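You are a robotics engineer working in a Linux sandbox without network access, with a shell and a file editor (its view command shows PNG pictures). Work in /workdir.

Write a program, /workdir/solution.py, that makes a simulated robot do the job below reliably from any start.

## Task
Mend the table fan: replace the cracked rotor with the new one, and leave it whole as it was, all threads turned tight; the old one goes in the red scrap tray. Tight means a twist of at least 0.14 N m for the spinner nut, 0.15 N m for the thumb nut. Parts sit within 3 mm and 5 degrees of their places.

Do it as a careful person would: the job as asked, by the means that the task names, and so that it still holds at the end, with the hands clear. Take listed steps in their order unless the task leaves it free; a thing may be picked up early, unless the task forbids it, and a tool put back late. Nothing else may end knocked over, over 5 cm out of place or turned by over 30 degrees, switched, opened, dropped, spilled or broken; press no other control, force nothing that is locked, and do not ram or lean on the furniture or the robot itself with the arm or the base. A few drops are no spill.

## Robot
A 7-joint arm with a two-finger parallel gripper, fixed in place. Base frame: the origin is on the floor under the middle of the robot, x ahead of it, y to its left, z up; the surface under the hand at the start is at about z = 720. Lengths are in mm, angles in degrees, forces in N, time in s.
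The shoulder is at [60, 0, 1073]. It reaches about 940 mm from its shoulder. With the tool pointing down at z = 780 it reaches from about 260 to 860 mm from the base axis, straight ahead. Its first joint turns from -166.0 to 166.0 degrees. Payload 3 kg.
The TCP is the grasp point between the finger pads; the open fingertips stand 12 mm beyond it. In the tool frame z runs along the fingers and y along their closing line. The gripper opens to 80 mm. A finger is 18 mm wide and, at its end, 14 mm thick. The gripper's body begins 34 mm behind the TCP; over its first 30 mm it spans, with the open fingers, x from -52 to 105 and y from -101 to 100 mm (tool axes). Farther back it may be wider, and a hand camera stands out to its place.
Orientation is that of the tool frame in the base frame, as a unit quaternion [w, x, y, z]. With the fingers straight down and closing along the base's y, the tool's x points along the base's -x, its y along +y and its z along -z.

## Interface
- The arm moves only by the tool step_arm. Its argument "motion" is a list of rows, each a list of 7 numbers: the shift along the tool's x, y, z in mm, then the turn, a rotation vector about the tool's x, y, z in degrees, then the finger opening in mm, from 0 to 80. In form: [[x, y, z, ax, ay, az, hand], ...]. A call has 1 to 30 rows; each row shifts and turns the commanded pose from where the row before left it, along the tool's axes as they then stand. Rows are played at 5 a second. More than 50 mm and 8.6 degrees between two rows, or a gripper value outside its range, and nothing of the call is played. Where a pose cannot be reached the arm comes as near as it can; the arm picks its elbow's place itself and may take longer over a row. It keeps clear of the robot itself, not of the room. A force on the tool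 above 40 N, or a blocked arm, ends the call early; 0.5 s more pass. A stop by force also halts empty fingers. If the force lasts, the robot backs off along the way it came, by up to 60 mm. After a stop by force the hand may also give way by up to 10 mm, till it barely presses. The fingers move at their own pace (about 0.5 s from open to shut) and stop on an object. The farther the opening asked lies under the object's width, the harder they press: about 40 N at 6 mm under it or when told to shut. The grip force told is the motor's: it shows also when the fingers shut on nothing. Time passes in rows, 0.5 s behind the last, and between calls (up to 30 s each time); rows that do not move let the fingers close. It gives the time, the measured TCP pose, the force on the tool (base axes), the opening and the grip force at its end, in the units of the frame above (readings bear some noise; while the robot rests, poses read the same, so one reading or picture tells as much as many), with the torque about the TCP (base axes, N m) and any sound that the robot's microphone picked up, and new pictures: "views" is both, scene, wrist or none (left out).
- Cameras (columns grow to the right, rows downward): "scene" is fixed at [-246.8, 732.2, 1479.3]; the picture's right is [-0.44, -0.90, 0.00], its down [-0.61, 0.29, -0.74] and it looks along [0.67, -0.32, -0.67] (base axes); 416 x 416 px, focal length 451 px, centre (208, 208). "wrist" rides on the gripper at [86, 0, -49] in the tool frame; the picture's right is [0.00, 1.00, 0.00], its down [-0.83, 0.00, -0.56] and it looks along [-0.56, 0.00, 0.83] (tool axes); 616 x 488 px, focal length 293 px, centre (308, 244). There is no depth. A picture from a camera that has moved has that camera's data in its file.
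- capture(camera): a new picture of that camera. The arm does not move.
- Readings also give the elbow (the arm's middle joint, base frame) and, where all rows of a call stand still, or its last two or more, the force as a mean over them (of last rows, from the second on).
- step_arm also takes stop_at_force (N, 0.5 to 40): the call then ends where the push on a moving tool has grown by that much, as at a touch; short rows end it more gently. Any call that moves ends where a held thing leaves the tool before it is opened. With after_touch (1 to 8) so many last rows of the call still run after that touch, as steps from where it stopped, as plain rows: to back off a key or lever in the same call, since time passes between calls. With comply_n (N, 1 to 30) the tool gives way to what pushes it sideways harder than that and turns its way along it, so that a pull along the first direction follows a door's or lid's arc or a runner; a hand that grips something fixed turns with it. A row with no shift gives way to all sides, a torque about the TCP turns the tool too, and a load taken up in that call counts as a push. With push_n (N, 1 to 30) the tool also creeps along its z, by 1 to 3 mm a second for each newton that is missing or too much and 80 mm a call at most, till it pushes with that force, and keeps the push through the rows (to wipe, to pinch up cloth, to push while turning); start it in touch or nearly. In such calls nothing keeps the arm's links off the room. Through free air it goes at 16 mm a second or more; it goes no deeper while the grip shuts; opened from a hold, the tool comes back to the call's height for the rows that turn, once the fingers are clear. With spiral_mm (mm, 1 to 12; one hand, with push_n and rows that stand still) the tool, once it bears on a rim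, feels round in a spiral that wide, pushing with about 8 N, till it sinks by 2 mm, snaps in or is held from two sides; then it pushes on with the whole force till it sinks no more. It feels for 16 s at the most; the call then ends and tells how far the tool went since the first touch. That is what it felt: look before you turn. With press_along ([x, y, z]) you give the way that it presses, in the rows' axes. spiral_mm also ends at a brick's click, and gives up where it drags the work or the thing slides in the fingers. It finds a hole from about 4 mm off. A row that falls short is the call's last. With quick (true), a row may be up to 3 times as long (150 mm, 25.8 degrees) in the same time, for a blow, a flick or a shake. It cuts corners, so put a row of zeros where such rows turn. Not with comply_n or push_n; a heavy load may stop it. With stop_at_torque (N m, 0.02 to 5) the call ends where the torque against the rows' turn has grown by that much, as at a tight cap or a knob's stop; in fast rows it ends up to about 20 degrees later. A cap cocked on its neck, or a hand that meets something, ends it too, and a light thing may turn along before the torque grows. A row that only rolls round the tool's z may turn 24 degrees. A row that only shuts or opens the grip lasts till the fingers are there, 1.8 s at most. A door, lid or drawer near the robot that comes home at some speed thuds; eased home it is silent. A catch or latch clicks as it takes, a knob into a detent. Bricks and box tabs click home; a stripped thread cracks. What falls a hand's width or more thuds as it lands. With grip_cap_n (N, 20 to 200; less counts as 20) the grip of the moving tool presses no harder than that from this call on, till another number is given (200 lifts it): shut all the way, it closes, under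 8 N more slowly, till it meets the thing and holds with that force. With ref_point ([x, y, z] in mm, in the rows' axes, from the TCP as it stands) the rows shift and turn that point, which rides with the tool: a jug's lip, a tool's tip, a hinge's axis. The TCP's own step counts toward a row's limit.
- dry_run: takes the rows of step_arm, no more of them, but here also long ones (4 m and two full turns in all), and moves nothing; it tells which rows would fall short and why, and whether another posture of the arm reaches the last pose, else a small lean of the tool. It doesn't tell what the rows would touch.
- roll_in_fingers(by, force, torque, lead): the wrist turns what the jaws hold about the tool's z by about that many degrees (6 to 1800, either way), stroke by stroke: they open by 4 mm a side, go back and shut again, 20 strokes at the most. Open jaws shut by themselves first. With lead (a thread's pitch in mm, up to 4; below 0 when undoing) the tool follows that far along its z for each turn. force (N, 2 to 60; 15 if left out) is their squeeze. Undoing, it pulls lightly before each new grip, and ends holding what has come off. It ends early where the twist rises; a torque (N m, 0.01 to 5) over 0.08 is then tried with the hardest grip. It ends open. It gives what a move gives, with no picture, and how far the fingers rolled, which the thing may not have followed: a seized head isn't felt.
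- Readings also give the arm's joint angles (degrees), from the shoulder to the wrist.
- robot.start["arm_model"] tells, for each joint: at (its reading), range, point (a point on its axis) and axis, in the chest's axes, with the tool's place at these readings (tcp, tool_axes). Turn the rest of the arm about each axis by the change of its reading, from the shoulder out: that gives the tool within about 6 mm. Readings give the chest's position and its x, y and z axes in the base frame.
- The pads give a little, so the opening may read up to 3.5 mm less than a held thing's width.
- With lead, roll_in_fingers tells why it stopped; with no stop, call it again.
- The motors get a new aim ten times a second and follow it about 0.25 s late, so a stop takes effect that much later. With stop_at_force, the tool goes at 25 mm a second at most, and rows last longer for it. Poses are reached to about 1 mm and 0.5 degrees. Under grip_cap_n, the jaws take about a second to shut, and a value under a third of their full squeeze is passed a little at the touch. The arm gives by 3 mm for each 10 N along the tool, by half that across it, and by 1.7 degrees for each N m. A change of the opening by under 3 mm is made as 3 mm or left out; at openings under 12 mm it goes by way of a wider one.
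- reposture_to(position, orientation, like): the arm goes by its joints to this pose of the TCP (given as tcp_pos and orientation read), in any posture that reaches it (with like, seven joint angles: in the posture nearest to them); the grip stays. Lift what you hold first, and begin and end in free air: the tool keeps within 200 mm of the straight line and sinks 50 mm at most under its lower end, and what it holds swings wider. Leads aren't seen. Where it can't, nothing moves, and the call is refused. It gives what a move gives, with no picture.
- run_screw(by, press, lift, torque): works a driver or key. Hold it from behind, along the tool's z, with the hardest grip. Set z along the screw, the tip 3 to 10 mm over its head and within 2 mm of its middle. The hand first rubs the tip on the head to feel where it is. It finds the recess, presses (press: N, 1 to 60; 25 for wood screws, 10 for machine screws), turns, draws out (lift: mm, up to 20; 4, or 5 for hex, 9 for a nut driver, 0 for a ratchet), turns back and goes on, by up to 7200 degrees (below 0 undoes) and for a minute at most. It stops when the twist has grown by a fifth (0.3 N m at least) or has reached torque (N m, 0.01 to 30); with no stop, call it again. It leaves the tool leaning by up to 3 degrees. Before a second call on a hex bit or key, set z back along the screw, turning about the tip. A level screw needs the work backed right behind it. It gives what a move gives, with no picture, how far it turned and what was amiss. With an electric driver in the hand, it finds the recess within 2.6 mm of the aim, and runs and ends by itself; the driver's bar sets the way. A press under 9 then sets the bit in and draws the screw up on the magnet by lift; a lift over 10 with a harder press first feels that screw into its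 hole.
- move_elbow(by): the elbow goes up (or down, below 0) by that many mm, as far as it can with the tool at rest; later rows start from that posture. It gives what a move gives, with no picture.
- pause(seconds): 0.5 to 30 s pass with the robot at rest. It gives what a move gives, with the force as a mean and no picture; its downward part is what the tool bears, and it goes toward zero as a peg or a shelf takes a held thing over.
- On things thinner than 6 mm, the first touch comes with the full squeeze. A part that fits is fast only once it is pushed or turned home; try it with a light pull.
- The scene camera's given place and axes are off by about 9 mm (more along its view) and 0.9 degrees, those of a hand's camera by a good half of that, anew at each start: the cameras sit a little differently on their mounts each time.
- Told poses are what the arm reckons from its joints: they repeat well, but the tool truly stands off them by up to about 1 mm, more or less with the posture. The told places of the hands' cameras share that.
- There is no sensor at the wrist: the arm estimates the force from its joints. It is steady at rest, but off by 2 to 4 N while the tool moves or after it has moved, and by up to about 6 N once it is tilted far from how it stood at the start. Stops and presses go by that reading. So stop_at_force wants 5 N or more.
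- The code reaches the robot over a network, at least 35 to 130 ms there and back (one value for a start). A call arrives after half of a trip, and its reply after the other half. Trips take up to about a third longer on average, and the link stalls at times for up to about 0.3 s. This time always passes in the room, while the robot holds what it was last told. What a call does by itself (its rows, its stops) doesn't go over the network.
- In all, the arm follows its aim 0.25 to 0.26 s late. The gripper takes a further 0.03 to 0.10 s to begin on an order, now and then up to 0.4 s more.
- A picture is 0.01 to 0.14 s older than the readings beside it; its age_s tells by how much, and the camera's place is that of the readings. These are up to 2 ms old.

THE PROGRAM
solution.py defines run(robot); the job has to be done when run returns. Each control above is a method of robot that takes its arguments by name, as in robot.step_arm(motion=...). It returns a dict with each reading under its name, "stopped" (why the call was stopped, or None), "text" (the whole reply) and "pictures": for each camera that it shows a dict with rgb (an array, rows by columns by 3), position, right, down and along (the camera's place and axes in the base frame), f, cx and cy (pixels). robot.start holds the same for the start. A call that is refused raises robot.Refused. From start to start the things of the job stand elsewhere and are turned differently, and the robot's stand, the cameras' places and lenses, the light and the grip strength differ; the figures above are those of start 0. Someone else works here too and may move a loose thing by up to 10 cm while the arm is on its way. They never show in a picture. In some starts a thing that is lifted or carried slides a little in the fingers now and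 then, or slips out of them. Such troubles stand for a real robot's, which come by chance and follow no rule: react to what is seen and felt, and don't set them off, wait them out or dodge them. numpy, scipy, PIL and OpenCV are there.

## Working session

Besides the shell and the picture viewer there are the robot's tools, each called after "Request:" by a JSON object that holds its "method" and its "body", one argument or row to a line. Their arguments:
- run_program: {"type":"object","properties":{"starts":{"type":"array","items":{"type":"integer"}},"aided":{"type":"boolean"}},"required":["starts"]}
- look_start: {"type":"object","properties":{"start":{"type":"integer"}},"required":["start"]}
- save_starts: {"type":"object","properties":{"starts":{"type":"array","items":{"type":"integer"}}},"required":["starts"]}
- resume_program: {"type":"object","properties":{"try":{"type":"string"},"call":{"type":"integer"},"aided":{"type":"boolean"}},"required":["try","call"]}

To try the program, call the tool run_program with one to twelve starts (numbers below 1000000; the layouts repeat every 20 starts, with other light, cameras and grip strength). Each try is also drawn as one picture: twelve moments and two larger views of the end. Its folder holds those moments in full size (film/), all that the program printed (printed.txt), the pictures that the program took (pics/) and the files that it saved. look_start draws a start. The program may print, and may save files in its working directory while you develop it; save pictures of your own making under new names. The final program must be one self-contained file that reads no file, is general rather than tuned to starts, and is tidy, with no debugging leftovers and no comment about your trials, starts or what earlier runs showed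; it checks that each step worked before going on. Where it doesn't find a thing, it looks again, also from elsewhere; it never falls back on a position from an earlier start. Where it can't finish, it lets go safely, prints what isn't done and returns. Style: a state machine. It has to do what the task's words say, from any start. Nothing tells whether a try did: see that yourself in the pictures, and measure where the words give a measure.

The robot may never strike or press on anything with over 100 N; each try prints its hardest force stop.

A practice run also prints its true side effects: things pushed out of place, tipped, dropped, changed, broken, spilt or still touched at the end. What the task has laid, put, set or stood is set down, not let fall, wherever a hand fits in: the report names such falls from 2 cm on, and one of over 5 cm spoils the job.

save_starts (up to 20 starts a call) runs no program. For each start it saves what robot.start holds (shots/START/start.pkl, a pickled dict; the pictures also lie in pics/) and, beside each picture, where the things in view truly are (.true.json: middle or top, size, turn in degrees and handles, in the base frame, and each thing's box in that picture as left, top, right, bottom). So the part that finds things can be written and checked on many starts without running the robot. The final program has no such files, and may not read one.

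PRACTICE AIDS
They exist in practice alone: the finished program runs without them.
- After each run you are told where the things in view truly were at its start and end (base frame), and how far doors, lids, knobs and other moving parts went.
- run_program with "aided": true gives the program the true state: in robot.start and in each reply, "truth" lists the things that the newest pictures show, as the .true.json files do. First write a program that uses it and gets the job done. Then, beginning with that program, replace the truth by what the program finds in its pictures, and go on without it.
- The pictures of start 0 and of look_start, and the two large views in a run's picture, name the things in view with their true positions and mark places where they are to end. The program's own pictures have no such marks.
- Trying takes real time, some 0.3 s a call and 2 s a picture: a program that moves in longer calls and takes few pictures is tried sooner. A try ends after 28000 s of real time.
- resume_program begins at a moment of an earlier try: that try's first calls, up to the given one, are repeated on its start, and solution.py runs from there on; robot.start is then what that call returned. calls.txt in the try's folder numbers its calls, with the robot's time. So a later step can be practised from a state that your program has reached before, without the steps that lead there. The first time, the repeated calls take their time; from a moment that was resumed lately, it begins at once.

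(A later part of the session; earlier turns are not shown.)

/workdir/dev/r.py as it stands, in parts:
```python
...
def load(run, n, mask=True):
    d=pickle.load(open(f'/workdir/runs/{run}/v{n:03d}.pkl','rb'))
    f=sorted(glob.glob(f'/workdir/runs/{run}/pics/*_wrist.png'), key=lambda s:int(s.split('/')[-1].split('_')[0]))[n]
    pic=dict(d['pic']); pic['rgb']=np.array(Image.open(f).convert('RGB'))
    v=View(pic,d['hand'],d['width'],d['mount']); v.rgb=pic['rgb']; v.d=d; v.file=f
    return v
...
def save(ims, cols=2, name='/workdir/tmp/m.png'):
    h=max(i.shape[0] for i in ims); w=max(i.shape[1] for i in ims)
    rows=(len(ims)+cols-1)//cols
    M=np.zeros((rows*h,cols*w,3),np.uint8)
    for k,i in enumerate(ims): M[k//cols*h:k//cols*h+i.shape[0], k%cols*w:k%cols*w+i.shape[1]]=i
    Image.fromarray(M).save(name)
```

Request:
{"method": "run_program", "body": {
  "starts": [12,13,14,15,16,17,18,19,0,3,8,5],
  "aided": true
}}

```text
start 12: the program ran to its end; ended at 328 s after 174 calls; force stops 0; side effects: fan rotor is still touched; picture: runs/029_start12/film.png
truly, at the start (base frame, mm): new rotor middle [212.0, 678.0, 739.0], turned -39.0 degrees; front grille middle [422.0, 521.0, 875.0], turned -45.0 degrees; spinner nut middle [414.0, 513.0, 856.0], turned -45.0 degrees; thumb nut middle [494.0, 593.0, 867.0], turned -45.0 degrees; thumb nut middle [304.0, 542.0, 867.0], turned -45.0 degrees; thumb nut middle [443.0, 403.0, 867.0], turned -45.0 degrees; cracked rotor middle [418.0, 514.0, 827.0], turned -45.0 degrees; fan scrap top [654.0, 349.0, 724.0], turned -27.0 degrees
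truly, at the end (base frame, mm): new rotor middle [160.0, 619.0, 811.0], turned -75.0 degrees; front grille middle [422.0, 521.0, 875.0], turned -45.0 degrees; thumb nut middle [494.0, 593.0, 867.0], turned -45.0 degrees; thumb nut middle [304.0, 542.0, 867.0], turned -45.0 degrees; thumb nut middle [443.0, 402.0, 867.0], turned -45.0 degrees; cracked rotor middle [418.0, 514.0, 827.0], turned -45.0 degrees; fan scrap top [654.0, 349.0, 724.0], turned -27.0 degrees; teal table fan middle [422.0, 521.0, 794.0], turned -45.0 degrees
HELD 76s #34
INJECT z923 off fan 197 edge 206 [([329, 680, 739], 'tilt', 0, 'fan', 188)]
Setback: injected.
  found TABLE [329 674   0   0] [([329, 680, 739], 'tilt', 0, 'fan', 188)]
  way in [-37.0 -28.0] 13
HELD 176s #91
INJECT z924 off fan 212 edge 155 [([238, 628, 739], 'tilt', 0, 'fan', 210)]
Setback: injected.
  found TABLE [239 632   0   0] [([238, 628, 739], 'tilt', 0, 'fan', 210)]
HELD 227s #119
INJECT z924 off fan 213 edge 170 [([346, 714, 739], 'tilt', 0, 'fan', 213)]
Setback: injected.
  found TABLE [342 713   0   0] [([346, 714, 739], 'tilt', 0, 'fan', 213)]
  way in [263.0  -0.0] 14
HELD 328s #175

start 13: the program ran to its end; ended at 436 s after 197 calls; force stops 0; side effects: fan nut2 is still touched; picture: runs/029_start13/film.png
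truly, at the start (base frame, mm): new rotor middle [200.0, 596.0, 739.0], turned -51.0 degrees; front grille middle [422.0, 379.0, 875.0], turned -45.0 degrees; spinner nut middle [414.0, 371.0, 856.0], turned -45.0 degrees; thumb nut middle [494.0, 452.0, 867.0], turned -45.0 degrees; thumb nut middle [304.0, 401.0, 867.0], turned -45.0 degrees; thumb nut middle [443.0, 261.0, 867.0], turned -45.0 degrees; cracked rotor middle [418.0, 373.0, 827.0], turned -45.0 degrees; fan scrap top [576.0, 157.0, 724.0], turned -45.0 degrees; teal table fan middle [422.0, 380.0, 794.0], turned -45.0 degrees; red scrap tray middle [576.0, 157.0, 737.0], turned -45.0 degrees
truly, at the end (base frame, mm): front grille middle [421.0, 381.0, 875.0], turned -45.0 degrees; thumb nut middle [493.0, 453.0, 867.0], turned -45.0 degrees; thumb nut middle [-18.0, 645.0, 786.0], turned -71.0 degrees; cracked rotor middle [417.0, 374.0, 827.0], turned -45.0 degrees
HELD 188s #82
INJECT z930 off fan 126 edge 133 [([277, 408, 728], 'tilt', 0, 'fan', 140)]
Setback: injected.
  found ASTRAY [276 407   0   0] [([277, 408, 728], 'tilt', 0, 'fan', 140)]
  way in [-23.0 -28.0] -3
  found ASTRAY [-21 643   0   0] [([-21, 644, 728], 'tilt', 0, 'fan', 511)]
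HELD 312s #140
INJECT z929 off fan 136 edge 136 [([273, 423, 728], 'tilt', 0, 'fan', 148)]
Setback: injected.
  found ASTRAY [272 423   0   0] [([273, 423, 728], 'tilt', 0, 'fan', 148)]
  way in [-22.0 -14.0] -7
  found ASTRAY [-19 644   0   0] [([-18, 645, 728], 'tilt', 0, 'fan', 509)]
HELD 436s #197

start 14: the program ran to its end; ended at 306 s after 159 calls; force stops 0; side effects: fan rotor is still touched; picture: runs/029_start14/film.png
truly, at the start (base frame, mm): new rotor middle [106.0, 613.0, 739.0], turned 74.0 degrees; front grille middle [386.0, 415.0, 875.0], turned -45.0 degrees; spinner nut middle [378.0, 407.0, 856.0], turned -45.0 degrees; thumb nut middle [459.0, 487.0, 867.0], turned -45.0 degrees; thumb nut middle [268.0, 436.0, 867.0], turned -45.0 degrees; thumb nut middle [408.0, 296.0, 867.0], turned -45.0 degrees; cracked rotor middle [383.0, 408.0, 827.0], turned -45.0 degrees; fan scrap top [582.0, 165.0, 724.0], turned -34.0 degrees; red scrap tray middle [582.0, 165.0, 737.0], turned -34.0 degrees; teal table fan middle [387.0, 415.0, 794.0], turned -45.0 degrees
truly, at the end (base frame, mm): new rotor middle [174.0, 502.0, 811.0], turned 52.0 degrees; front grille middle [386.0, 415.0, 875.0], turned -45.0 degrees; spinner nut middle [378.0, 407.0, 856.0], turned -45.0 degrees; thumb nut middle [459.0, 487.0, 867.0], turned -45.0 degrees; cracked rotor middle [383.0, 408.0, 827.0], turned -45.0 degrees; teal table fan middle [387.0, 415.0, 794.0], turned -45.0 degrees; leaflet middle [519.0, 715.0, 853.0], turned -59.0 degrees
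Setback: the new rotor is not seen where it was.
  found TABLE [ 33 670   0   0] [([30, 674, 739], 'tilt', 0, 'fan', 439)]
HELD 94s #48
INJECT z925 off fan 211 edge 114 [([180, 482, 739], 'tilt', 0, 'fan', 212)]
Setback: injected.
  found TABLE [184 483   0   0] [([180, 482, 739], 'tilt', 0, 'fan', 212)]
HELD 149s #76
INJECT z924 off fan 204 edge 220 [([258, 567, 739], 'tilt', 0, 'fan', 200)]
Setback: injected.
  found TABLE [254 569   0   0] [([258, 567, 739], 'tilt', 0, 'fan', 200)]
  way in [-34.0  -0.0] 22
HELD 251s #132
INJECT z924 off fan 200 edge 148 [([205, 489, 739], 'tilt', 0, 'fan', 192)]
Setback: injected.
  found TABLE [207 484   0   0] [([205, 489, 739], 'tilt', 0, 'fan', 192)]
HELD 306s #160

start 15: the program ran to its end; ended at 405 s after 180 calls; force stops 0; side effects: none; picture: runs/029_start15/film.png
truly, at the start (base frame, mm): new rotor middle [266.0, 572.0, 739.0], turned -134.0 degrees; front grille middle [422.0, 379.0, 875.0], turned -45.0 degrees; spinner nut middle [414.0, 371.0, 856.0], turned -45.0 degrees; thumb nut middle [494.0, 452.0, 867.0], turned -45.0 degrees; thumb nut middle [304.0, 401.0, 867.0], turned -45.0 degrees; thumb nut middle [443.0, 261.0, 867.0], turned -45.0 degrees; cracked rotor middle [418.0, 373.0, 827.0], turned -45.0 degrees; fan scrap top [621.0, 142.0, 724.0], turned -15.0 degrees; teal table fan middle [422.0, 380.0, 794.0], turned -45.0 degrees
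truly, at the end (base frame, mm): new rotor middle [266.0, 572.0, 739.0], turned -134.0 degrees; front grille middle [422.0, 379.0, 875.0], turned -44.0 degrees; spinner nut middle [414.0, 370.0, 856.0], turned -44.0 degrees; thumb nut middle [493.0, 452.0, 867.0], turned -44.0 degrees; thumb nut middle [303.0, 399.0, 867.0], turned -44.0 degrees; thumb nut middle [426.0, 275.0, 869.0], turned -34.0 degrees; cracked rotor middle [418.0, 372.0, 827.0], turned -45.0 degrees; fan scrap top [621.0, 142.0, 724.0], turned -15.0 degrees; leaflet middle [619.0, 599.0, 853.0], turned -56.0 degrees; teal table fan middle [422.0, 379.0, 794.0], turned -44.0 degrees; red scrap tray middle [621.0, 142.0, 737.0], turned -15.0 degrees
HELD 180s #81
INJECT z928 off fan 134 edge 121 [([443, 224, 728], 'tilt', 0, 'fan', 149)]
Setback: injected.
  found ASTRAY [442 224   0   0] [([443, 224, 728], 'tilt', 0, 'fan', 149)]
  way in [ 85.0 -28.0] 0
  found ASTRAY [ 39 590   0   0] [([39, 590, 728], 'tilt', 0, 'fan', 434)]
HELD 294s #138
INJECT z930 off fan 113 edge 135 []
Setback: injected.
  found ASTRAY [837 565   0   0] []
Setback: the hand has no room at the thumb nut.
Setback: the hand has no room at the thumb nut.
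Setback: the hand has no room at the thumb nut.
GAVE UP

start 16: the program ran to its end; ended at 303 s after 172 calls; force stops 0; side effects: fan rotor is still touched; picture: runs/029_start16/film.png
truly, at the start (base frame, mm): new rotor middle [338.0, 604.0, 739.0], turned 31.0 degrees; front grille middle [563.0, 450.0, 875.0], turned -45.0 degrees; spinner nut middle [555.0, 442.0, 856.0], turned -45.0 degrees; thumb nut middle [636.0, 523.0, 867.0], turned -45.0 degrees; thumb nut middle [445.0, 471.0, 867.0], turned -45.0 degrees; thumb nut middle [585.0, 332.0, 867.0], turned -45.0 degrees; cracked rotor middle [559.0, 443.0, 827.0], turned -45.0 degrees; fan scrap top [828.0, 319.0, 724.0], turned -38.0 degrees; teal table fan middle [564.0, 450.0, 794.0], turned -45.0 degrees
truly, at the end (base frame, mm): new rotor middle [295.0, 548.0, 810.0], turned 19.0 degrees; front grille middle [563.0, 450.0, 875.0], turned -45.0 degrees; teal table fan middle [563.0, 450.0, 794.0], turned -45.0 degrees; leaflet middle [694.0, 717.0, 853.0], turned -47.0 degrees
HELD 62s #32
INJECT z924 off fan 195 edge 220 [([480, 629, 739], 'tilt', 0, 'fan', 201)]
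Setback: injected.
  found TABLE [484 626   0   0] [([480, 629, 739], 'tilt', 0, 'fan', 201)]
  way in [-49.0  -0.0] 0
HELD 156s #88
INJECT z925 off fan 210 edge 160 [([385, 561, 739], 'tilt', 0, 'fan', 207)]
Setback: injected.
  found TABLE [382 565   0   0] [([385, 561, 739], 'tilt', 0, 'fan', 207)]
HELD 210s #116
INJECT z924 off fan 191 edge 190 [([428, 569, 739], 'tilt', 0, 'fan', 180)]
Setback: injected.
  found TABLE [424 565   0   0] [([428, 569, 739], 'tilt', 0, 'fan', 180)]
  way in [-38.0 -14.0] 15
HELD 303s #173

start 17: the program ran to its end; ended at 401 s after 176 calls; force stops 0; side effects: fan nut2 is still touched; picture: runs/029_start17/film.png
truly, at the start (base frame, mm): new rotor middle [151.0, 611.0, 739.0], turned 94.0 degrees; front grille middle [422.0, 379.0, 875.0], turned -45.0 degrees; spinner nut middle [414.0, 371.0, 856.0], turned -45.0 degrees; thumb nut middle [494.0, 452.0, 867.0], turned -45.0 degrees; thumb nut middle [304.0, 401.0, 867.0], turned -45.0 degrees; thumb nut middle [443.0, 261.0, 867.0], turned -45.0 degrees; cracked rotor middle [418.0, 373.0, 827.0], turned -45.0 degrees; fan scrap top [669.0, 139.0, 724.0], turned -73.0 degrees; teal table fan middle [422.0, 380.0, 794.0], turned -45.0 degrees
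truly, at the end (base frame, mm): new rotor middle [151.0, 611.0, 739.0], turned 94.0 degrees; front grille middle [421.0, 380.0, 875.0], turned -45.0 degrees; spinner nut middle [413.0, 372.0, 856.0], turned -45.0 degrees; thumb nut middle [494.0, 452.0, 867.0], turned -45.0 degrees; thumb nut middle [-35.0, 660.0, 787.0], turned -59.0 degrees; thumb nut middle [443.0, 262.0, 867.0], turned -45.0 degrees; cracked rotor middle [418.0, 373.0, 827.0], turned -45.0 degrees; fan scrap top [669.0, 139.0, 724.0], turned -73.0 degrees
HELD 188s #82
INJECT z930 off fan 114 edge 135 [([308, 471, 731], 'tilt', 90, 'fan', 145)]
Setback: injected.
  found ASTRAY [308 470   0   0] [([308, 471, 731], 'tilt', 90, 'fan', 145)]
  way in [-43.0 -28.0] 3
  found ASTRAY [-45 657   0   0] [([-46, 658, 731], 'tilt', 90, 'fan', 541)]
  found ASTRAY [-35 660   0   0] [([-35, 661, 728], 'tilt', 0, 'fan', 533)]
HELD 401s #176

start 18: the program ran to its end; ended at 264 s after 143 calls; force stops 0; side effects: fan rotor is still touched; picture: runs/029_start18/film.png
truly, at the start (base frame, mm): new rotor middle [196.0, 574.0, 739.0], turned -158.0 degrees; front grille middle [386.0, 415.0, 875.0], turned -45.0 degrees; spinner nut middle [378.0, 407.0, 856.0], turned -45.0 degrees; thumb nut middle [459.0, 487.0, 867.0], turned -45.0 degrees; thumb nut middle [268.0, 436.0, 867.0], turned -45.0 degrees; thumb nut middle [408.0, 296.0, 867.0], turned -45.0 degrees; cracked rotor middle [383.0, 408.0, 827.0], turned -45.0 degrees; fan scrap top [611.0, 146.0, 724.0], turned -23.0 degrees; red scrap tray middle [611.0, 146.0, 737.0], turned -23.0 degrees
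truly, at the end (base frame, mm): new rotor middle [166.0, 472.0, 811.0], turned -164.0 degrees; front grille middle [386.0, 415.0, 875.0], turned -45.0 degrees; spinner nut middle [378.0, 407.0, 856.0], turned -45.0 degrees; thumb nut middle [408.0, 296.0, 867.0], turned -45.0 degrees; cracked rotor middle [383.0, 408.0, 827.0], turned -45.0 degrees; fan scrap top [611.0, 146.0, 724.0], turned -23.0 degrees; teal table fan middle [387.0, 415.0, 794.0], turned -45.0 degrees; leaflet middle [560.0, 624.0, 853.0], turned -34.0 degrees
HELD 66s #32
INJECT z924 off fan 204 edge 147 [([227, 508, 739], 'tilt', 0, 'fan', 182)]
Setback: injected.
  found TABLE [222 509   0   0] [([227, 508, 739], 'tilt', 0, 'fan', 182)]
  way in [-33.0  -0.0] 14
HELD 160s #88
INJECT z924 off fan 196 edge 109 [([192, 478, 739], 'tilt', 0, 'fan', 199)]
Setback: injected.
  found TABLE [194 474   0   0] [([192, 478, 739], 'tilt', 0, 'fan', 199)]
HELD 211s #116
INJECT z925 off fan 208 edge 102 [([183, 467, 739], 'tilt', 0, 'fan', 204)]
Setback: injected.
  found TABLE [183 470   0   0] [([183, 467, 739], 'tilt', 0, 'fan', 204)]
HELD 264s #144

start 19: the program ran to its end; ended at 706 s after 273 calls; force stops 0; side effects: none; picture: runs/029_start19/film.png
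truly, at the start (base frame, mm): new rotor middle [235.0, 671.0, 739.0], turned 120.0 degrees; front grille middle [351.0, 450.0, 875.0], turned -45.0 degrees; spinner nut middle [343.0, 442.0, 856.0], turned -45.0 degrees; thumb nut middle [424.0, 523.0, 867.0], turned -45.0 degrees; thumb nut middle [233.0, 471.0, 867.0], turned -45.0 degrees; thumb nut middle [372.0, 332.0, 867.0], turned -45.0 degrees; cracked rotor middle [347.0, 443.0, 827.0], turned -45.0 degrees; fan scrap top [602.0, 253.0, 724.0], turned -53.0 degrees; teal table fan middle [351.0, 450.0, 794.0], turned -45.0 degrees
truly, at the end (base frame, mm): new rotor middle [235.0, 671.0, 739.0], turned 120.0 degrees; front grille middle [350.0, 448.0, 875.0], turned -44.0 degrees; spinner nut middle [342.0, 440.0, 856.0], turned -44.0 degrees; thumb nut middle [422.0, 522.0, 867.0], turned -44.0 degrees; thumb nut middle [232.0, 468.0, 867.0], turned -44.0 degrees; thumb nut middle [399.0, 112.0, 731.0], turned 134.0 degrees; cracked rotor middle [347.0, 441.0, 827.0], turned -45.0 degrees; fan scrap top [602.0, 253.0, 724.0], turned -53.0 degrees
HELD 194s #81
INJECT z929 off fan 137 edge 126 [([386, 294, 728], 'tilt', 0, 'fan', 152)]
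Setback: injected.
  found ASTRAY [386 294   0   0] [([386, 294, 728], 'tilt', 0, 'fan', 152)]
  way in [ 87.0 -28.0] 2
  found ASTRAY [-29 660   0   0] [([-30, 660, 728], 'tilt', 0, 'fan', 433)]
HELD 315s #138
INJECT z932 off fan 94 edge 135 [([399, 112, 731], 'tilt', 90, 'fan', 332)]
Setback: injected.
Setback: the thumb nut is not in sight.
Setback: the thumb nut is not in sight.

start 0: the program ran to its end; ended at 346 s after 190 calls; force stops 0; side effects: fan rotor is still touched; picture: runs/029_start0/film.png
truly, at the start (base frame, mm): new rotor middle [298.0, 677.0, 739.0], turned -166.0 degrees; front grille middle [493.0, 450.0, 875.0], turned -45.0 degrees; spinner nut middle [484.0, 442.0, 856.0], turned -45.0 degrees; thumb nut middle [565.0, 523.0, 867.0], turned -45.0 degrees; thumb nut middle [374.0, 471.0, 867.0], turned -45.0 degrees; thumb nut middle [514.0, 332.0, 867.0], turned -45.0 degrees; cracked rotor middle [489.0, 443.0, 827.0], turned -45.0 degrees; fan scrap top [699.0, 227.0, 724.0], turned -81.0 degrees; teal table fan middle [493.0, 450.0, 794.0], turned -45.0 degrees
truly, at the end (base frame, mm): new rotor middle [222.0, 543.0, 811.0], turned 141.0 degrees; front grille middle [492.0, 450.0, 875.0], turned -45.0 degrees; thumb nut middle [565.0, 523.0, 867.0], turned -45.0 degrees; thumb nut middle [514.0, 332.0, 867.0], turned -45.0 degrees; teal table fan middle [493.0, 450.0, 794.0], turned -45.0 degrees
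HELD 59s #32
INJECT z924 off fan 197 edge 92 [([272, 477, 739], 'tilt', 0, 'fan', 215)]
Setback: injected.
  found TABLE [272 481   0   0] [([272, 477, 739], 'tilt', 0, 'fan', 215)]
HELD 110s #60
INJECT z926 off fan 210 edge 234 [([439, 647, 739], 'tilt', 0, 'fan', 210)]
Setback: injected.
  found TABLE [434 646   0   0] [([439, 647, 739], 'tilt', 0, 'fan', 210)]
  way in [-45.0 -14.0] 16
Setback: the new rotor is not seen where it was.
  found TABLE [307 530   0   0] [([310, 534, 739], 'tilt', 0, 'fan', 197)]
HELD 246s #135
INJECT z924 off fan 212 edge 233 [([427, 652, 739], 'tilt', 0, 'fan', 218)]
Setback: injected.
  found TABLE [431 650   0   0] [([427, 652, 739], 'tilt', 0, 'fan', 218)]
  way in [-45.0  -0.0] 13
HELD 346s #191

start 3: the program ran to its end; ended at 659 s after 247 calls; force stops 0; side effects: none; picture: runs/029_start3/film.png
truly, at the start (base frame, mm): new rotor middle [328.0, 637.0, 739.0], turned 143.0 degrees; front grille middle [493.0, 450.0, 875.0], turned -45.0 degrees; spinner nut middle [484.0, 442.0, 856.0], turned -45.0 degrees; thumb nut middle [565.0, 523.0, 867.0], turned -45.0 degrees; thumb nut middle [374.0, 471.0, 867.0], turned -45.0 degrees; thumb nut middle [514.0, 332.0, 867.0], turned -45.0 degrees; cracked rotor middle [489.0, 443.0, 827.0], turned -45.0 degrees; fan scrap top [696.0, 252.0, 724.0], turned -16.0 degrees
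truly, at the end (base frame, mm): new rotor middle [328.0, 637.0, 739.0], turned 143.0 degrees; front grille middle [492.0, 449.0, 875.0], turned -45.0 degrees; thumb nut middle [564.0, 522.0, 867.0], turned -45.0 degrees; cracked rotor middle [488.0, 442.0, 827.0], turned -45.0 degrees
HELD 196s #82
INJECT z929 off fan 134 edge 132 [([531, 303, 728], 'tilt', 0, 'fan', 145)]
Setback: injected.
  found ASTRAY [531 303   0   0] [([531, 303, 728], 'tilt', 0, 'fan', 145)]
  way in [ 98.0 -28.0] 0
  found ASTRAY [110 661   0   0] [([110, 660, 728], 'tilt', 0, 'fan', 434)]
HELD 312s #139
INJECT z930 off fan 113 edge 138 [([496, 355, 869], 'tilt', 123, 'fan', 86)]
Setback: injected.
Setback: the thumb nut is not in sight.
Setback: the thumb nut is not in sight.

start 8: the program ran to its end; ended at 305 s after 173 calls; force stops 0; side effects: fan rotor is still touched; picture: runs/029_start8/film.png
truly, at the start (base frame, mm): new rotor middle [245.0, 678.0, 739.0], turned -51.0 degrees; front grille middle [457.0, 485.0, 875.0], turned -45.0 degrees; spinner nut middle [449.0, 477.0, 856.0], turned -45.0 degrees; thumb nut middle [530.0, 558.0, 867.0], turned -45.0 degrees; thumb nut middle [339.0, 507.0, 867.0], turned -45.0 degrees; thumb nut middle [479.0, 367.0, 867.0], turned -45.0 degrees; cracked rotor middle [453.0, 479.0, 827.0], turned -45.0 degrees; fan scrap top [621.0, 274.0, 724.0], turned -52.0 degrees; red scrap tray middle [621.0, 274.0, 737.0], turned -52.0 degrees
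truly, at the end (base frame, mm): new rotor middle [286.0, 627.0, 811.0], turned -42.0 degrees; front grille middle [457.0, 485.0, 875.0], turned -45.0 degrees; fan scrap top [621.0, 274.0, 724.0], turned -52.0 degrees; teal table fan middle [457.0, 485.0, 794.0], turned -45.0 degrees; leaflet middle [635.0, 669.0, 853.0], turned -46.0 degrees
HELD 60s #31
INJECT z924 off fan 214 edge 229 [([328, 657, 739], 'tilt', 0, 'fan', 217)]
Setback: injected.
  found TABLE [328 651   0   0] [([328, 657, 739], 'tilt', 0, 'fan', 217)]
  way in [-37.0  -0.0] 18
HELD 156s #87
INJECT z924 off fan 197 edge 127 [([283, 534, 739], 'tilt', 0, 'fan', 176)]
Setback: injected.
  found TABLE [285 537   0   0] [([283, 534, 739], 'tilt', 0, 'fan', 176)]
  way in [-18.0 -14.0] 12
HELD 252s #144
INJECT z924 off fan 210 edge 180 [([294, 619, 739], 'tilt', 0, 'fan', 211)]
Setback: injected.
  found TABLE [291 616   0   0] [([294, 619, 739], 'tilt', 0, 'fan', 211)]
HELD 305s #173

start 5: the program ran to its end; ended at 283 s after 122 calls; force stops 0; side effects: none; picture: runs/029_start5/film.png
truly, at the start (base frame, mm): new rotor middle [227.0, 594.0, 739.0], turned 32.0 degrees; front grille middle [422.0, 450.0, 875.0], turned -45.0 degrees; spinner nut middle [414.0, 442.0, 856.0], turned -45.0 degrees; thumb nut middle [494.0, 523.0, 867.0], turned -45.0 degrees; thumb nut middle [304.0, 471.0, 867.0], turned -45.0 degrees; thumb nut middle [443.0, 332.0, 867.0], turned -45.0 degrees; cracked rotor middle [418.0, 443.0, 827.0], turned -45.0 degrees; fan scrap top [705.0, 272.0, 724.0], turned -22.0 degrees
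truly, at the end (base frame, mm): new rotor middle [227.0, 591.0, 739.0], turned 32.0 degrees; front grille middle [421.0, 450.0, 875.0], turned -45.0 degrees; spinner nut middle [413.0, 442.0, 856.0], turned -45.0 degrees; thumb nut middle [494.0, 523.0, 867.0], turned -45.0 degrees; thumb nut middle [446.0, 647.0, 728.0], turned 53.0 degrees; thumb nut middle [443.0, 332.0, 867.0], turned -45.0 degrees; cracked rotor middle [417.0, 444.0, 827.0], turned -45.0 degrees; fan scrap top [705.0, 272.0, 724.0], turned -22.0 degrees; leaflet middle [588.0, 698.0, 853.0], turned -41.0 degrees; teal table fan middle [422.0, 451.0, 794.0], turned -45.0 degrees
HELD 202s #84
INJECT z930 off fan 138 edge 150 [([286, 514, 728], 'tilt', 0, 'fan', 147)]
Setback: injected.
  found ASTRAY [286 514   0   0] [([286, 514, 728], 'tilt', 0, 'fan', 146)]
  way in [ -9.0 -14.0] -17
Setback: the hand is stopped on its way to the thumb nut.
  found ASTRAY [447 647   0   0] [([446, 647, 728], 'tilt', 180, 'fan', 208)]
Setback: the hand has no room at the thumb nut.
Setback: the hand has no room at the thumb nut.
GAVE UP
```

```bash
cd /workdir; for s in 15 3 19 5; do echo == $s; grep -n "!! put_on" runs/029_start$s/log.txt | tail -1; n=$(grep -n "!! put_on" runs/029_start$s/log.txt | tail -1 | cut -d: -f1); sed -n "$((n-2)),$((n+60))p" runs/029_start$s/log.txt | grep "LOOK\|STOP\|!!\|attitude.* \(0.[7-9].\|1.00\) " | head -14 | cut -c1-165; done
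```

```text
== 15
== 3
== 19
== 5sed: invalid option -- '2'
Usage: sed [OPTION]... {script-only-if-no-other-script} [input-file]...

  -n, --quiet, --silent
                 suppress automatic printing of pattern space
      --debug
                 annotate program execution
  -e script, --expression=script
                 add the script to the commands to be executed
  -f script-file, --file=script-file
                 add the contents of script-file to the commands to be executed
  --follow-symlinks
                 follow symlinks when processing in place
  -i[SUFFIX], --in-place[=SUFFIX]
                 edit files in place (makes backup if SUFFIX supplied)
  -l N, --line-length=N
                 specify the desired line-wrap length for the 'l' command
  --posix
                 disable all GNU extensions.
  -E, -r, --regexp-extended
                 use extended regular expressions in the script
                 (for portability use POSIX -E).
  -s, --separate
                 consider files as separate rather than as a single,
                 continuous long stream.
      --sandbox
                 operate in sandbox mode (disable e/r/w commands).
  -u, --unbuffered
                 load minimal amounts of data from the input files and flush
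                 the output buffers more often
  -z, --null-data
                 separate lines by NUL characters
      --help     display this help and exit
      --version  output version information and exit

If no -e, --expression, -f, or --file option is given, then the first
non-option argument is taken as the sed script to interpret.  All
remaining arguments are names of input files; if no input files are
specified, then the standard input is read.

GNU sed home page: <https://www.gnu.org/software/sed/>.
General help using GNU software: <https://www.gnu.org/gethelp/>.
sed: invalid option -- '2'
Usage: sed [OPTION]... {script-only-if-no-other-script} [input-file]...

  -n, --quiet, --silent
                 suppress automatic printing of pattern space
      --debug
                 annotate program execution
  -e script, --expression=script
                 add the script to the commands to be executed
  -f script-file, --file=script-file
                 add the contents of script-file to the commands to be executed
  --follow-symlinks
                 follow symlinks when processing in place
  -i[SUFFIX], --in-place[=SUFFIX]
                 edit files in place (makes backup if SUFFIX supplied)
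  -l N, --line-length=N
                 specify the desired line-wrap length for the 'l' command
  --posix
                 disable all GNU extensions.
  -E, -r, --regexp-extended
                 use extended regular expressions in the script
                 (for portability use POSIX -E).
  -s, --separate
                 consider files as separate rather than as a single,
                 continuous long stream.
      --sandbox
                 operate in sandbox mode (disable e/r/w commands).
  -u, --unbuffered
                 load minimal amounts of data from the input files and flush
                 the output buffers more often
  -z, --null-data
                 separate lines by NUL characters
      --help     display this help and exit
      --version  output version information and exit

If no -e, --expression, -f, or --file option is given, then the first
non-option argument is taken as the sed script to interpret.  All
remaining arguments are names of input files; if no input files are
specified, then the standard input is read.

GNU sed home page: <https://www.gnu.org/software/sed/>.
General help using GNU software: <https://www.gnu.org/gethelp/>.
sed: invalid option -- '2'
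Usage: sed [OPTION]... {script-only-if-no-other-script} [input-file]...

  -n, --quiet, --silent
                 suppress automatic printing of pattern space
      --debug
                 annotate program execution
  -e script, --expression=script
                 add the script to the commands to be executed
  -f script-file, --file=script-file
                 add the contents of script-file to the commands to be executed
  --follow-symlinks
                 follow symlinks when processing in place
  -i[SUFFIX], --in-place[=SUFFIX]
                 edit files in place (makes backup if SUFFIX supplied)
  -l N, --line-length=N
                 specify the desired line-wrap length for the 'l' command
  --posix
                 disable all GNU extensions.
  -E, -r, --regexp-extended
                 use extended regular expressions in the script
                 (for portability use POSIX -E).
  -s, --separate
                 consider files as separate rather than as a single,
                 continuous long stream.
      --sandbox
                 operate in sandbox mode (disable e/r/w commands).
  -u, --unbuffered
                 load minimal amounts of data from the input files and flush
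                 the output buffers more often
  -z, --null-data
                 separate lines by NUL characters
      --help     display this help and exit
      --version  output version information and exit

If no -e, --expression, -f, or --file option is given, then the first
non-option argument is taken as the sed script to interpret.  All
remaining arguments are names of input files; if no input files are
specified, then the standard input is read.

GNU sed home page: <https://www.gnu.org/software/sed/>.
General help using GNU software: <https://www.gnu.org/gethelp/>.
sed: invalid option -- '2'
Usage: sed [OPTION]... {script-only-if-no-other-script} [input-file]...

  -n, --quiet, --silent
                 suppress automatic printing of pattern space
      --debug
                 annotate program execution
  -e script, --expression=script
                 add the script to the commands to be executed
  -f script-file, --file=script-file
                 add the contents of script-file to the commands to be executed
  --follow-symlinks
                 follow symlinks when processing in place
  -i[SUFFIX], --in-place[=SUFFIX]
                 edit files in place (makes backup if SUFFIX supplied)
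  -l N, --line-length=N
                 specify the desired line-wrap length for the 'l' command
  --posix
                 disable all GNU extensions.
  -E, -r, --regexp-extended
                 use extended regular expressions in the script
                 (for portability use POSIX -E).
  -s, --separate
                 consider files as separate rather than as a single,
                 continuous long stream.
      --sandbox
                 operate in sandbox mode (disable e/r/w commands).
  -u, --unbuffered
                 load minimal amounts of data from the input files and flush
                 the output buffers more often
  -z, --null-data
                 separate lines by NUL characters
      --help     display this help and exit
      --version  output version information and exit

If no -e, --expression, -f, or --file option is given, then the first
non-option argument is taken as the sed script to interpret.  All
remaining arguments are names of input files; if no input files are
specified, then the standard input is read.

GNU sed home page: <https://www.gnu.org/software/sed/>.
General help using GNU software: <https://www.gnu.org/gethelp/>.
```

```bash
cd /workdir && for s in 15 3 19 5; do echo == $s; n=$(grep -n "^BACK_OFF" runs/029_start$s/log.txt | sed -n "$([ $s = 5 ] && echo 1 || echo 2)p" | cut -d: -f1); tail -n +$((n-1)) runs/029_start$s/log.txt | grep "LOOK\|STOP\|!!\|attitude.* \(0.[7-9].\|1.00\) " | head -17 | sed 's/F \[[^]]*\] Tz[^ ]* //; s/  */ /g' | cut -c1-130; done 2>&1 | head -80
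```

```text
== 15
 #142 305s LOOK49 [442.6 260.6 930.1 0.3 -0.1 105.6] w31.1 ff0.1 T(426 275 b861 y-34 t0) 
 #145 308s LOOK50 [443.6 260.5 924.5 -0.2 -0.0 105.6] w60.1 ff0.0 T(426 275 b861 y-34 t0) 
 #148 313s LOOK51 [ 418.7 243.7 1019.5 -0.1 -0.1 34.0] w60.1 ff0.1 T(426 275 b861 y-34 t0) 
 #150 324s LOOK52 [ 485.2 283.6 1020.1 -0.1 -0.1 34.0] w60.1 ff0.1 T(426 275 b861 y-34 t0) 
 attitude [534.6 247.0 719.8 0.0 0.0 168.3] 0.74 60
 attitude [529.1 228.9 719.8 0.0 0.0 163.5] 0.70 60
 #152 331s LOOK53 [ 338.7 278.5 1020.1 0.3 0.1 44.7] w60.1 ff0.0 T(426 275 b861 y-34 t0) 
 attitude [514.7 288.8 719.8 0.0 0.0 159.0] 0.70 60
 attitude [544.2 256.0 719.9 0.0 0.0 168.7] 0.78 60
 attitude [531.9 211.1 719.9 0.0 0.0 169.6] 0.70 60
 attitude [525.1 186.8 719.9 0.0 0.0 165.1] 0.74 60
 #155 342s LOOK54 [ 482.4 139.8 1019.5 0.2 0.3 18.6] w60.1 ff0.1 T(426 275 b861 y-34 t0) 
 attitude [562.9 270.5 719.8 0.0 0.0 -18.6] 0.73 90
 attitude [532.0 247.6 719.8 0.0 0.0 161.8] 0.70 60
 #157 353s LOOK55 [ 489.8 428.3 1018.2 -0.1 -0.0 44.9] w60.1 ff0.1 T(493 452 b859 y-44 t0) 
 attitude [516.6 495.8 719.8 0.0 0.0 222.6] 0.83 60
 #159 357s LOOK56 [ 433.5 532.5 1019.4 -0.1 -0.1 54.8] w60.1 ff0.1 T(493 452 b859 y-44 t0) 
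== 3
 #143 324s LOOK50 [514.6 331.4 929.7 -0.2 -0.0 105.5] w31.2 ff0.1 T(496 355 b852 y117 t123) 
 #146 328s LOOK51 [513.5 330.6 924.6 0.3 -0.0 105.0] w60.2 ff0.1 T(496 355 b852 y117 t123) 
 #149 332s LOOK52 [ 490.5 314.7 1020.9 -0.1 -0.1 36.4] w60.2 ff0.0 T(496 355 b852 y117 t123) 
 attitude [621.2 374.8 720.1 0.0 0.0 162.4] 0.74 60
 #151 343s LOOK53 [ 485.2 283.0 1019.7 0.0 0.4 33.6] w60.2 ff0.0 T(496 355 b852 y117 t123) 
 attitude [606.9 399.9 720.1 0.0 0.0 227.2] 0.84 60
 #153 349s LOOK54 [ 532.2 451.8 1020.4 0.4 -0.3 43.8] w60.2 ff0.0 T(564 522 b859 y-45 t0) 
 #155 351s LOOK55 [ 633.6 312.8 1020.4 -0.4 0.2 28.5] w60.2 ff0.1 T(496 355 b852 y117 t123) 
 #157 353s LOOK56 [ 582.2 382.1 1020.4 0.0 0.0 36.2] w60.2 ff0.0 T(496 355 b852 y117 t123) 
 #159 362s LOOK57 [ 488.9 428.7 1020.6 0.0 -0.1 45.0] w60.2 ff0.2 T(496 355 b852 y117 t123) 
 attitude [639.3 611.8 720.1 0.0 0.0 225.1] 0.76 60
 #161 367s LOOK58 [ 490.6 564.3 1019.8 0.2 0.2 52.5] w60.2 ff0.0 T(564 522 b859 y-45 t0) 
 #163 369s LOOK59 [ 600.5 461.6 1020.8 -0.3 -0.2 40.6] w60.2 ff0.0 T(564 522 b859 y-45 t0) 
 #165 372s LOOK60 [ 548.3 515.0 1020.4 0.4 0.2 46.4] w60.2 ff0.1 T(564 522 b859 y-45 t0) 
 attitude [609.6 329.0 720.1 0.0 0.0 163.8] 0.80 60
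 attitude [595.6 279.6 720.1 0.0 0.0 164.0] 0.79 60
 attitude [604.9 312.3 720.1 0.0 0.0 164.0] 0.78 60
== 19
 #142 327s LOOK49 [355.8 346.3 932.0 -0.0 -0.3 106.0] w31.3 ff0.0 T(232 468 b859 y-44 t0) 
 #145 330s LOOK50 [374.5 330.4 924.1 -0.0 0.3 106.0] w60.5 ff0.1 T(422 522 b859 y-44 t0) 
 #148 335s LOOK51 [ 337.3 322.8 1019.7 0.1 -0.2 49.5] w60.5 ff0.1 T(232 468 b859 y-44 t0) 
 attitude [451.7 395.2 720.3 0.0 0.0 104.4] 0.76 60
 #150 338s LOOK52 [ 370.4 433.8 1020.1 0.0 0.0 54.1] w60.5 ff0.1 T(422 522 b859 y-44 t0) 
 #152 340s LOOK53 [ 492.4 315.0 1020.4 -0.3 0.1 36.3] w60.5 ff0.0 T(422 522 b859 y-44 t0) 
 #154 342s LOOK54 [ 430.4 373.8 1020.0 0.2 -0.2 45.0] w60.5 ff0.1 T(422 522 b859 y-44 t0) 
 #156 350s LOOK55 [ 338.7 278.0 1020.2 0.2 0.1 45.2] w60.5 ff0.0 T(399 112 b716 y134 t90) 
 attitude [396.0 115.8 720.3 0.0 0.0 37.9] 0.79 90
 #158 353s LOOK56 [ 344.8 186.6 1021.2 -0.4 0.2 33.1] w60.5 ff0.0 T(399 112 b716 y134 t90) 
 #160 356s LOOK57 [ 399.0 28.5 1019.9 0.1 -0.3 4.9] w60.5 ff0.0 T(399 112 b716 y134 t90) 
 #162 358s LOOK58 [ 381.6 110.7 1020.3 0.0 0.0 19.1] w60.5 ff0.0 T(399 112 b716 y134 t90) 
 attitude [399.5 111.5 720.3 0.0 0.0 42.3] 1.00 90
 attitude [399.1 111.6 720.3 0.0 0.0 42.8] 1.00 90
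 attitude [399.1 111.6 720.3 0.0 0.0 44.1] 1.00 90
 attitude [465.5 409.8 720.3 0.0 0.0 222.9] 0.87 60
 #164 366s LOOK59 [ 384.3 448.6 1020.0 -0.1 0.1 53.8] w60.5 ff0.1 T(422 522 b859 y-44 t0) 
== 5
 #88 210s LOOK33 [290.3 503.4 930.5 0.4 0.1 164.0] w31.5 ff0.2 T(286 514 b720 y178 t0) 
 #91 214s LOOK34 [302.9 470.8 924.8 -0.1 -0.2 165.1] w60.3 ff0.0 T(286 514 b720 y178 t0) 
 #94 219s LOOK35 [ 279.3 475.9 1020.5 -0.1 -0.1 65.3] w60.3 ff0.1 T(286 514 b720 y178 t0) 
 attitude [285.8 514.1 720.5 0.0 0.0 0.0] 0.93 0
 #96 222s LOOK36 [ 196.2 521.2 1020.6 0.1 -0.1 75.2] w60.3 ff0.1 T(286 514 b720 y178 t0) 
 #98 226s LOOK37 [ 351.7 452.9 1019.6 0.3 0.4 57.5] w60.3 ff0.2 T(286 514 b720 y178 t0) 
 #100 230s LOOK38 [ 273.8 486.7 1020.1 -0.4 -0.2 65.8] w60.3 ff0.1 T(286 514 b720 y178 t0) 
 attitude [285.6 513.7 720.5 0.0 0.0 0.0] 0.86 0
 attitude [286.0 514.0 720.5 0.0 0.0 0.0] 0.93 0
 #104 246s 5rf [282.3 515.7 742.9 -1.3 -14.0 -8.8] w39.3 ff0.0 T(286 514 b720 y178 t0) STOP stopped in row 5: the force on the too
 #109 260s 16rf [ 56.8 671.2 902.1 -0.1 3.8 182.6] w0.0 ff24.4 T(305 714 b724 y-94 t84) STOP stopped in row 5: the held thing left
!! rescue: Trouble the hand is stopped on its way to the thumb nut
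 #114 268s LOOK39 [ 272.2 486.5 1020.3 0.3 -0.2 66.5] w60.0 ff0.0 T(494 523 b859 y-45 t0) 
 attitude [447.0 646.6 720.5 0.0 0.0 0.0] 0.92 180
 #116 272s LOOK40 [ 351.3 647.6 1019.4 -0.4 0.4 65.3] w60.0 ff0.1 T(446 647 b720 y53 t180) 
 #119 277s LOOK41 [ 495.4 560.4 1020.5 0.1 0.2 52.2] w60.0 ff0.0 T(494 523 b859 y-45 t0) 
 #121 279s LOOK42 [ 424.7 609.5 1020.5 -0.0 -0.2 59.1] w60.0 ff0.1 T(446 647 b720 y53 t180) 
```

```bash
cd /workdir && python3 - <<'EOF'
import sys; sys.path.insert(0,'/workdir/dev')
from r import *
ims=[load(r,n).rgb for r,n in (('029_start15',50),('029_start15',51),('029_start15',53),('029_start3',51),('029_start3',52),('029_start3',53))]
save(ims,3)
EOF
grep -l "slipped out" runs/0*/printed.txt | tr '\n' ' '; for f in $(grep -l "Slipped the part" runs/0*/log.txt); do echo $f; grep -B1 "Slipped the part" $f | sed 's/F \[[^]]*\] Tz[^ ]* //; s/  */ /g' | cut -c1-110; done | head -60
```

```text
runs/011_start102/printed.txt runs/011_start110/printed.txt runs/011_start111/printed.txt runs/012_start211/printed.txt runs/013_start2/printed.txt runs/013_start9/printed.txt runs/016_start14/printed.txt runs/018_start1/printed.txt runs/018_start13/printed.txt runs/018_start14/printed.txt runs/018_start9/printed.txt runs/019_start5/printed.txt runs/020_start14/printed.txt runs/021_start402/printed.txt runs/021_start403/printed.txt runs/021_start404/printed.txt runs/021_start409/printed.txt runs/027_start408/printed.txt runs/027_start409/printed.txt runs/011_start102/log.txt
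 #467 978s 5r [396.4 681.0 929.1 -0.1 -0.1 28.7] w0.0 ff31.7 STOP stopped in row 5: the held thing left the to
!! pick_up: Slipped the part has slipped out of the fingers
runs/011_start110/log.txt
 #247 601s 11rf [375.4 405.8 862.6 -0.2 -0.0 97.4] w7.2 ff40.0 STOP stopped in row 4: the held thing left the 
!! pick_up: Slipped the part has slipped out of the fingers
runs/011_start111/log.txt
 #272 621s 5r [122.6 523.5 937.2 -0.1 0.1 45.0] w0.0 ff25.4 STOP stopped in row 5: the held thing left the too
!! pick_up: Slipped the part has slipped out of the fingers
runs/012_start211/log.txt
 #181 446s 1r [340.6 371.0 952.6 0.3 -0.1 105.5] w0.0 ff29.2 STOP stopped in row 1: the held thing left the to
!! pick_up: Slipped the part has slipped out of the fingers
runs/013_start2/log.txt
 #215 528s 12r [212.5 692.3 932.7 0.1 -0.2 46.6] w0.0 ff31.6 T(337 642 b720 y7 t176) STOP stopped in row 10: t
!! set_down: Slipped the part has slipped out of the fingers
runs/013_start9/log.txt
 #234 543s 10rf [544.7 165.4 755.1 -0.1 -0.9 83.8] w0.0 ff29.8 T(554 151 b716 y-133 t90) STOP stopped in row 1
!! set_down: Slipped the part has slipped out of the fingers
runs/016_start14/log.txt
 #161 430s 4r [265.0 650.3 792.4 -0.1 0.1 45.3] w0.0 ff30.8 T(267 637 b717 y178 t60) STOP stopped in row 4: th
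!! set_down: Slipped the part has slipped out of the fingers
runs/018_start1/log.txt
 #166 422s 10rf [725.7 284.8 748.6 -0.1 0.1 45.3] w0.0 ff28.7 T(728 284 b720 y-159 t0) STOP stopped in row 10:
!! set_down: Slipped the part has slipped out of the fingers
--
 #311 649s 5r [ 34.1 548.3 926.7 -0.2 0.2 45.0] w0.0 ff24.9 T(25 528 b718 y77 t2) STOP stopped in row 5: the h
!! pick_up: Slipped the part has slipped out of the fingers
runs/018_start13/log.txt
 #161 416s 5r [354.7 621.1 930.8 0.0 -0.1 19.3] w0.0 ff25.9 T(304 583 b714 y-147 t47) STOP stopped in row 5: t
!! set_down: Slipped the part has slipped out of the fingers
runs/018_start14/log.txt
 #114 300s 10rf [685.0 -5.3 773.7 0.0 0.0 105.0] w0.0 ff30.5 T(685 -6 b720 y-100 t0) STOP stopped in row 4: th
!! set_down: Slipped the part has slipped out of the fingers
--
 #167 438s 6r [276.2 638.6 931.1 -0.4 -0.2 45.0] w0.0 ff30.4 T(316 609 b719 y-72 t7) STOP stopped in row 6: th
!! set_down: Slipped the part has slipped out of the fingers
runs/018_start9/log.txt
 #249 571s 11rf [411.8 369.9 885.0 0.3 0.2 91.5] w0.0 ff30.0 T(412 370 b806 y-47 t2) STOP stopped in row 8: th
!! pick_up: Slipped the part has slipped out of the fingers
runs/019_start5/log.txt
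 #279 641s 2r [413.5 438.1 952.2 0.2 -0.2 96.3] w31.8 ff0.0 T(413 440 b808 y-48 t0) STOP stopped in row 2: the
!! pick_up: Slipped the part has slipped out of the fingers
runs/020_start14/log.txt
 #301 670s 2r [ 335.4 426.6 1004.1 18.0 12.9 -36.5] w0.0 ff26.9 T(352 414 b789 y71 t34) STOP stopped in row 2:
!! pick_up: Slipped the part has slipped out of the fingers
runs/027_start408/log.txt
 #419 874s 24r [289.6 513.4 929.6 -0.1 0.3 141.2] w0.0 ff27.4 STOP stopped in row 15: the held thing left the 
!! put_on: Slipped the part has slipped out of the fingers
runs/027_start409/log.txt
 #297 690s 2r [-50.9 655.2 828.3 -0.2 -0.2 24.5] w0.0 ff5.3 STOP stopped in row 2: the held thing left the too
!! pick_up: Slipped the part has slipped out of the fingers
```

View /workdir/tmp/m.png

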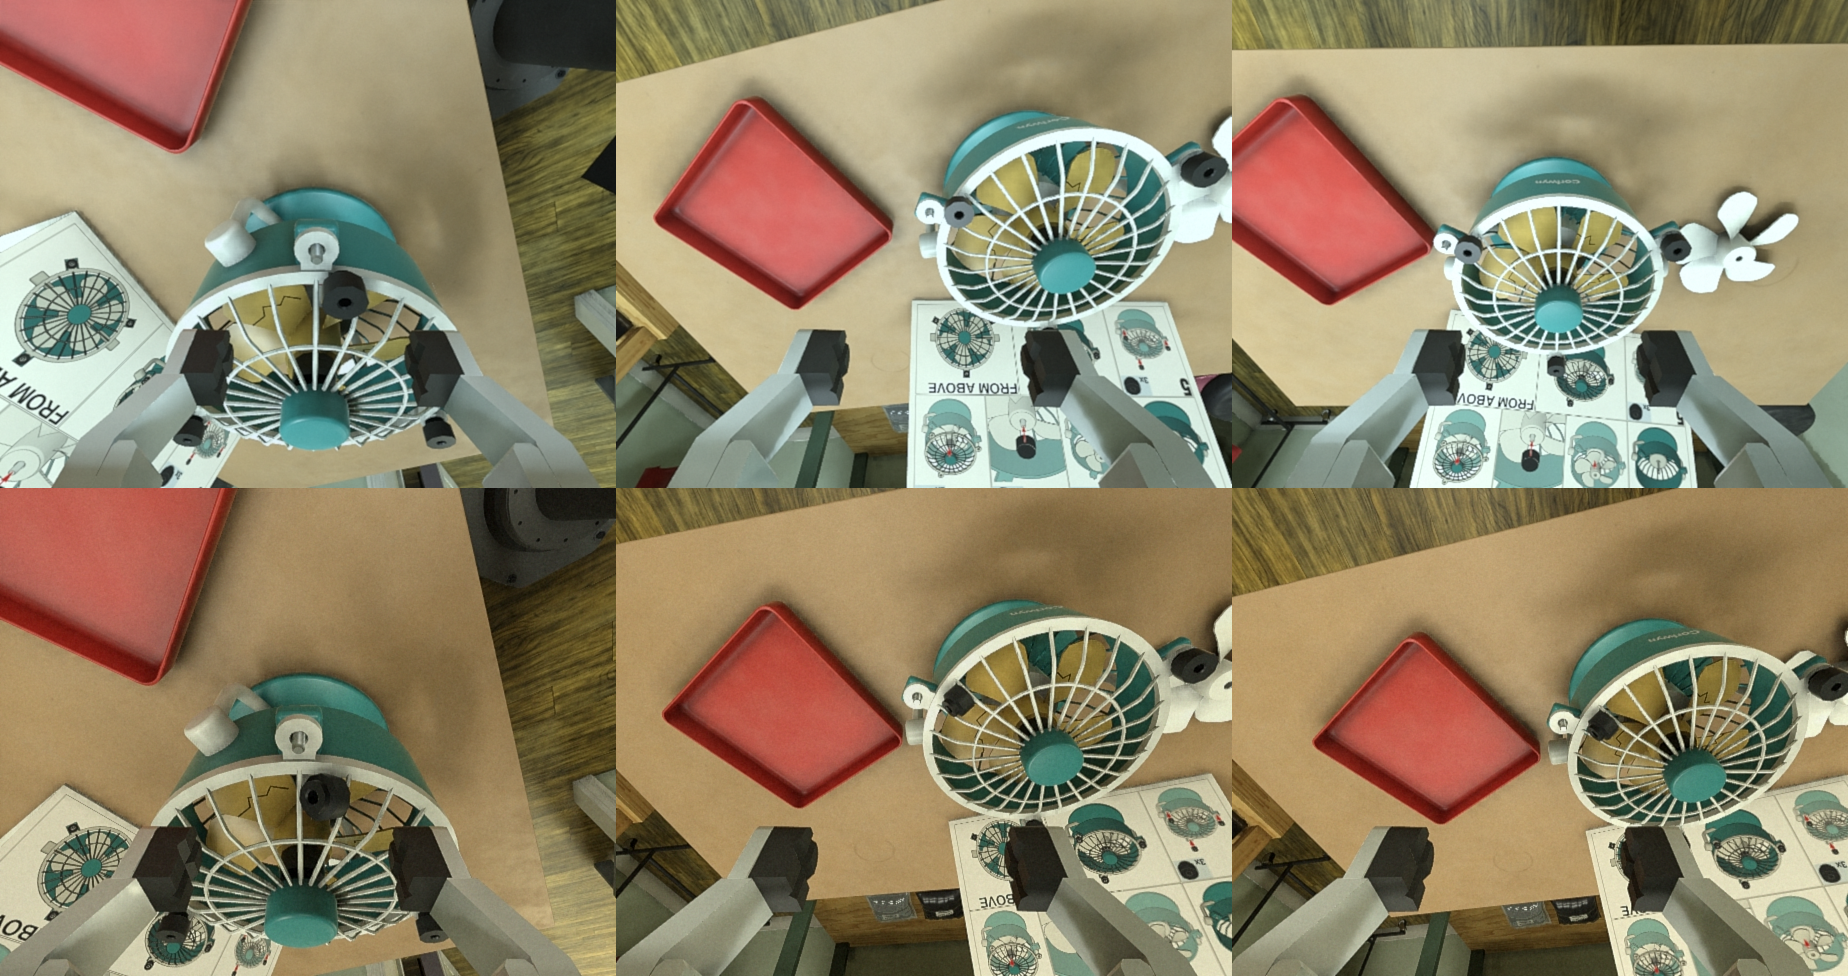

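```bash
cd /workdir; ls; wc -l src/*; cat build.sh
```

```text
build.sh
dev
pics
runs
shots
solution.py
src
src_010
src_011
src_012
src_013
src_016
src_017
src_019
src_021
src_028
start0
tmp
  632 src/a_base.py
   99 src/b_arm.py
  136 src/c_table.py
  927 src/d_job.py
 1794 total
#!/bin/sh
cd /workdir
if [ "$1" = final ]; then cat src/a_base.py src/b_arm.py src/c_table.py src/d_job.py > solution.py
else cat src/a_base.py src/b_arm.py src/c_table.py src/d_job.py dev/hook.py $1 > solution.py; fi
cat src/a_base.py src/b_arm.py src/c_table.py src/d_job.py > tmp/lib.py
python3 dev/names.py tmp/lib.py; python3 -c "import ast;ast.parse(open('solution.py').read())"; wc -l tmp/lib.py
```

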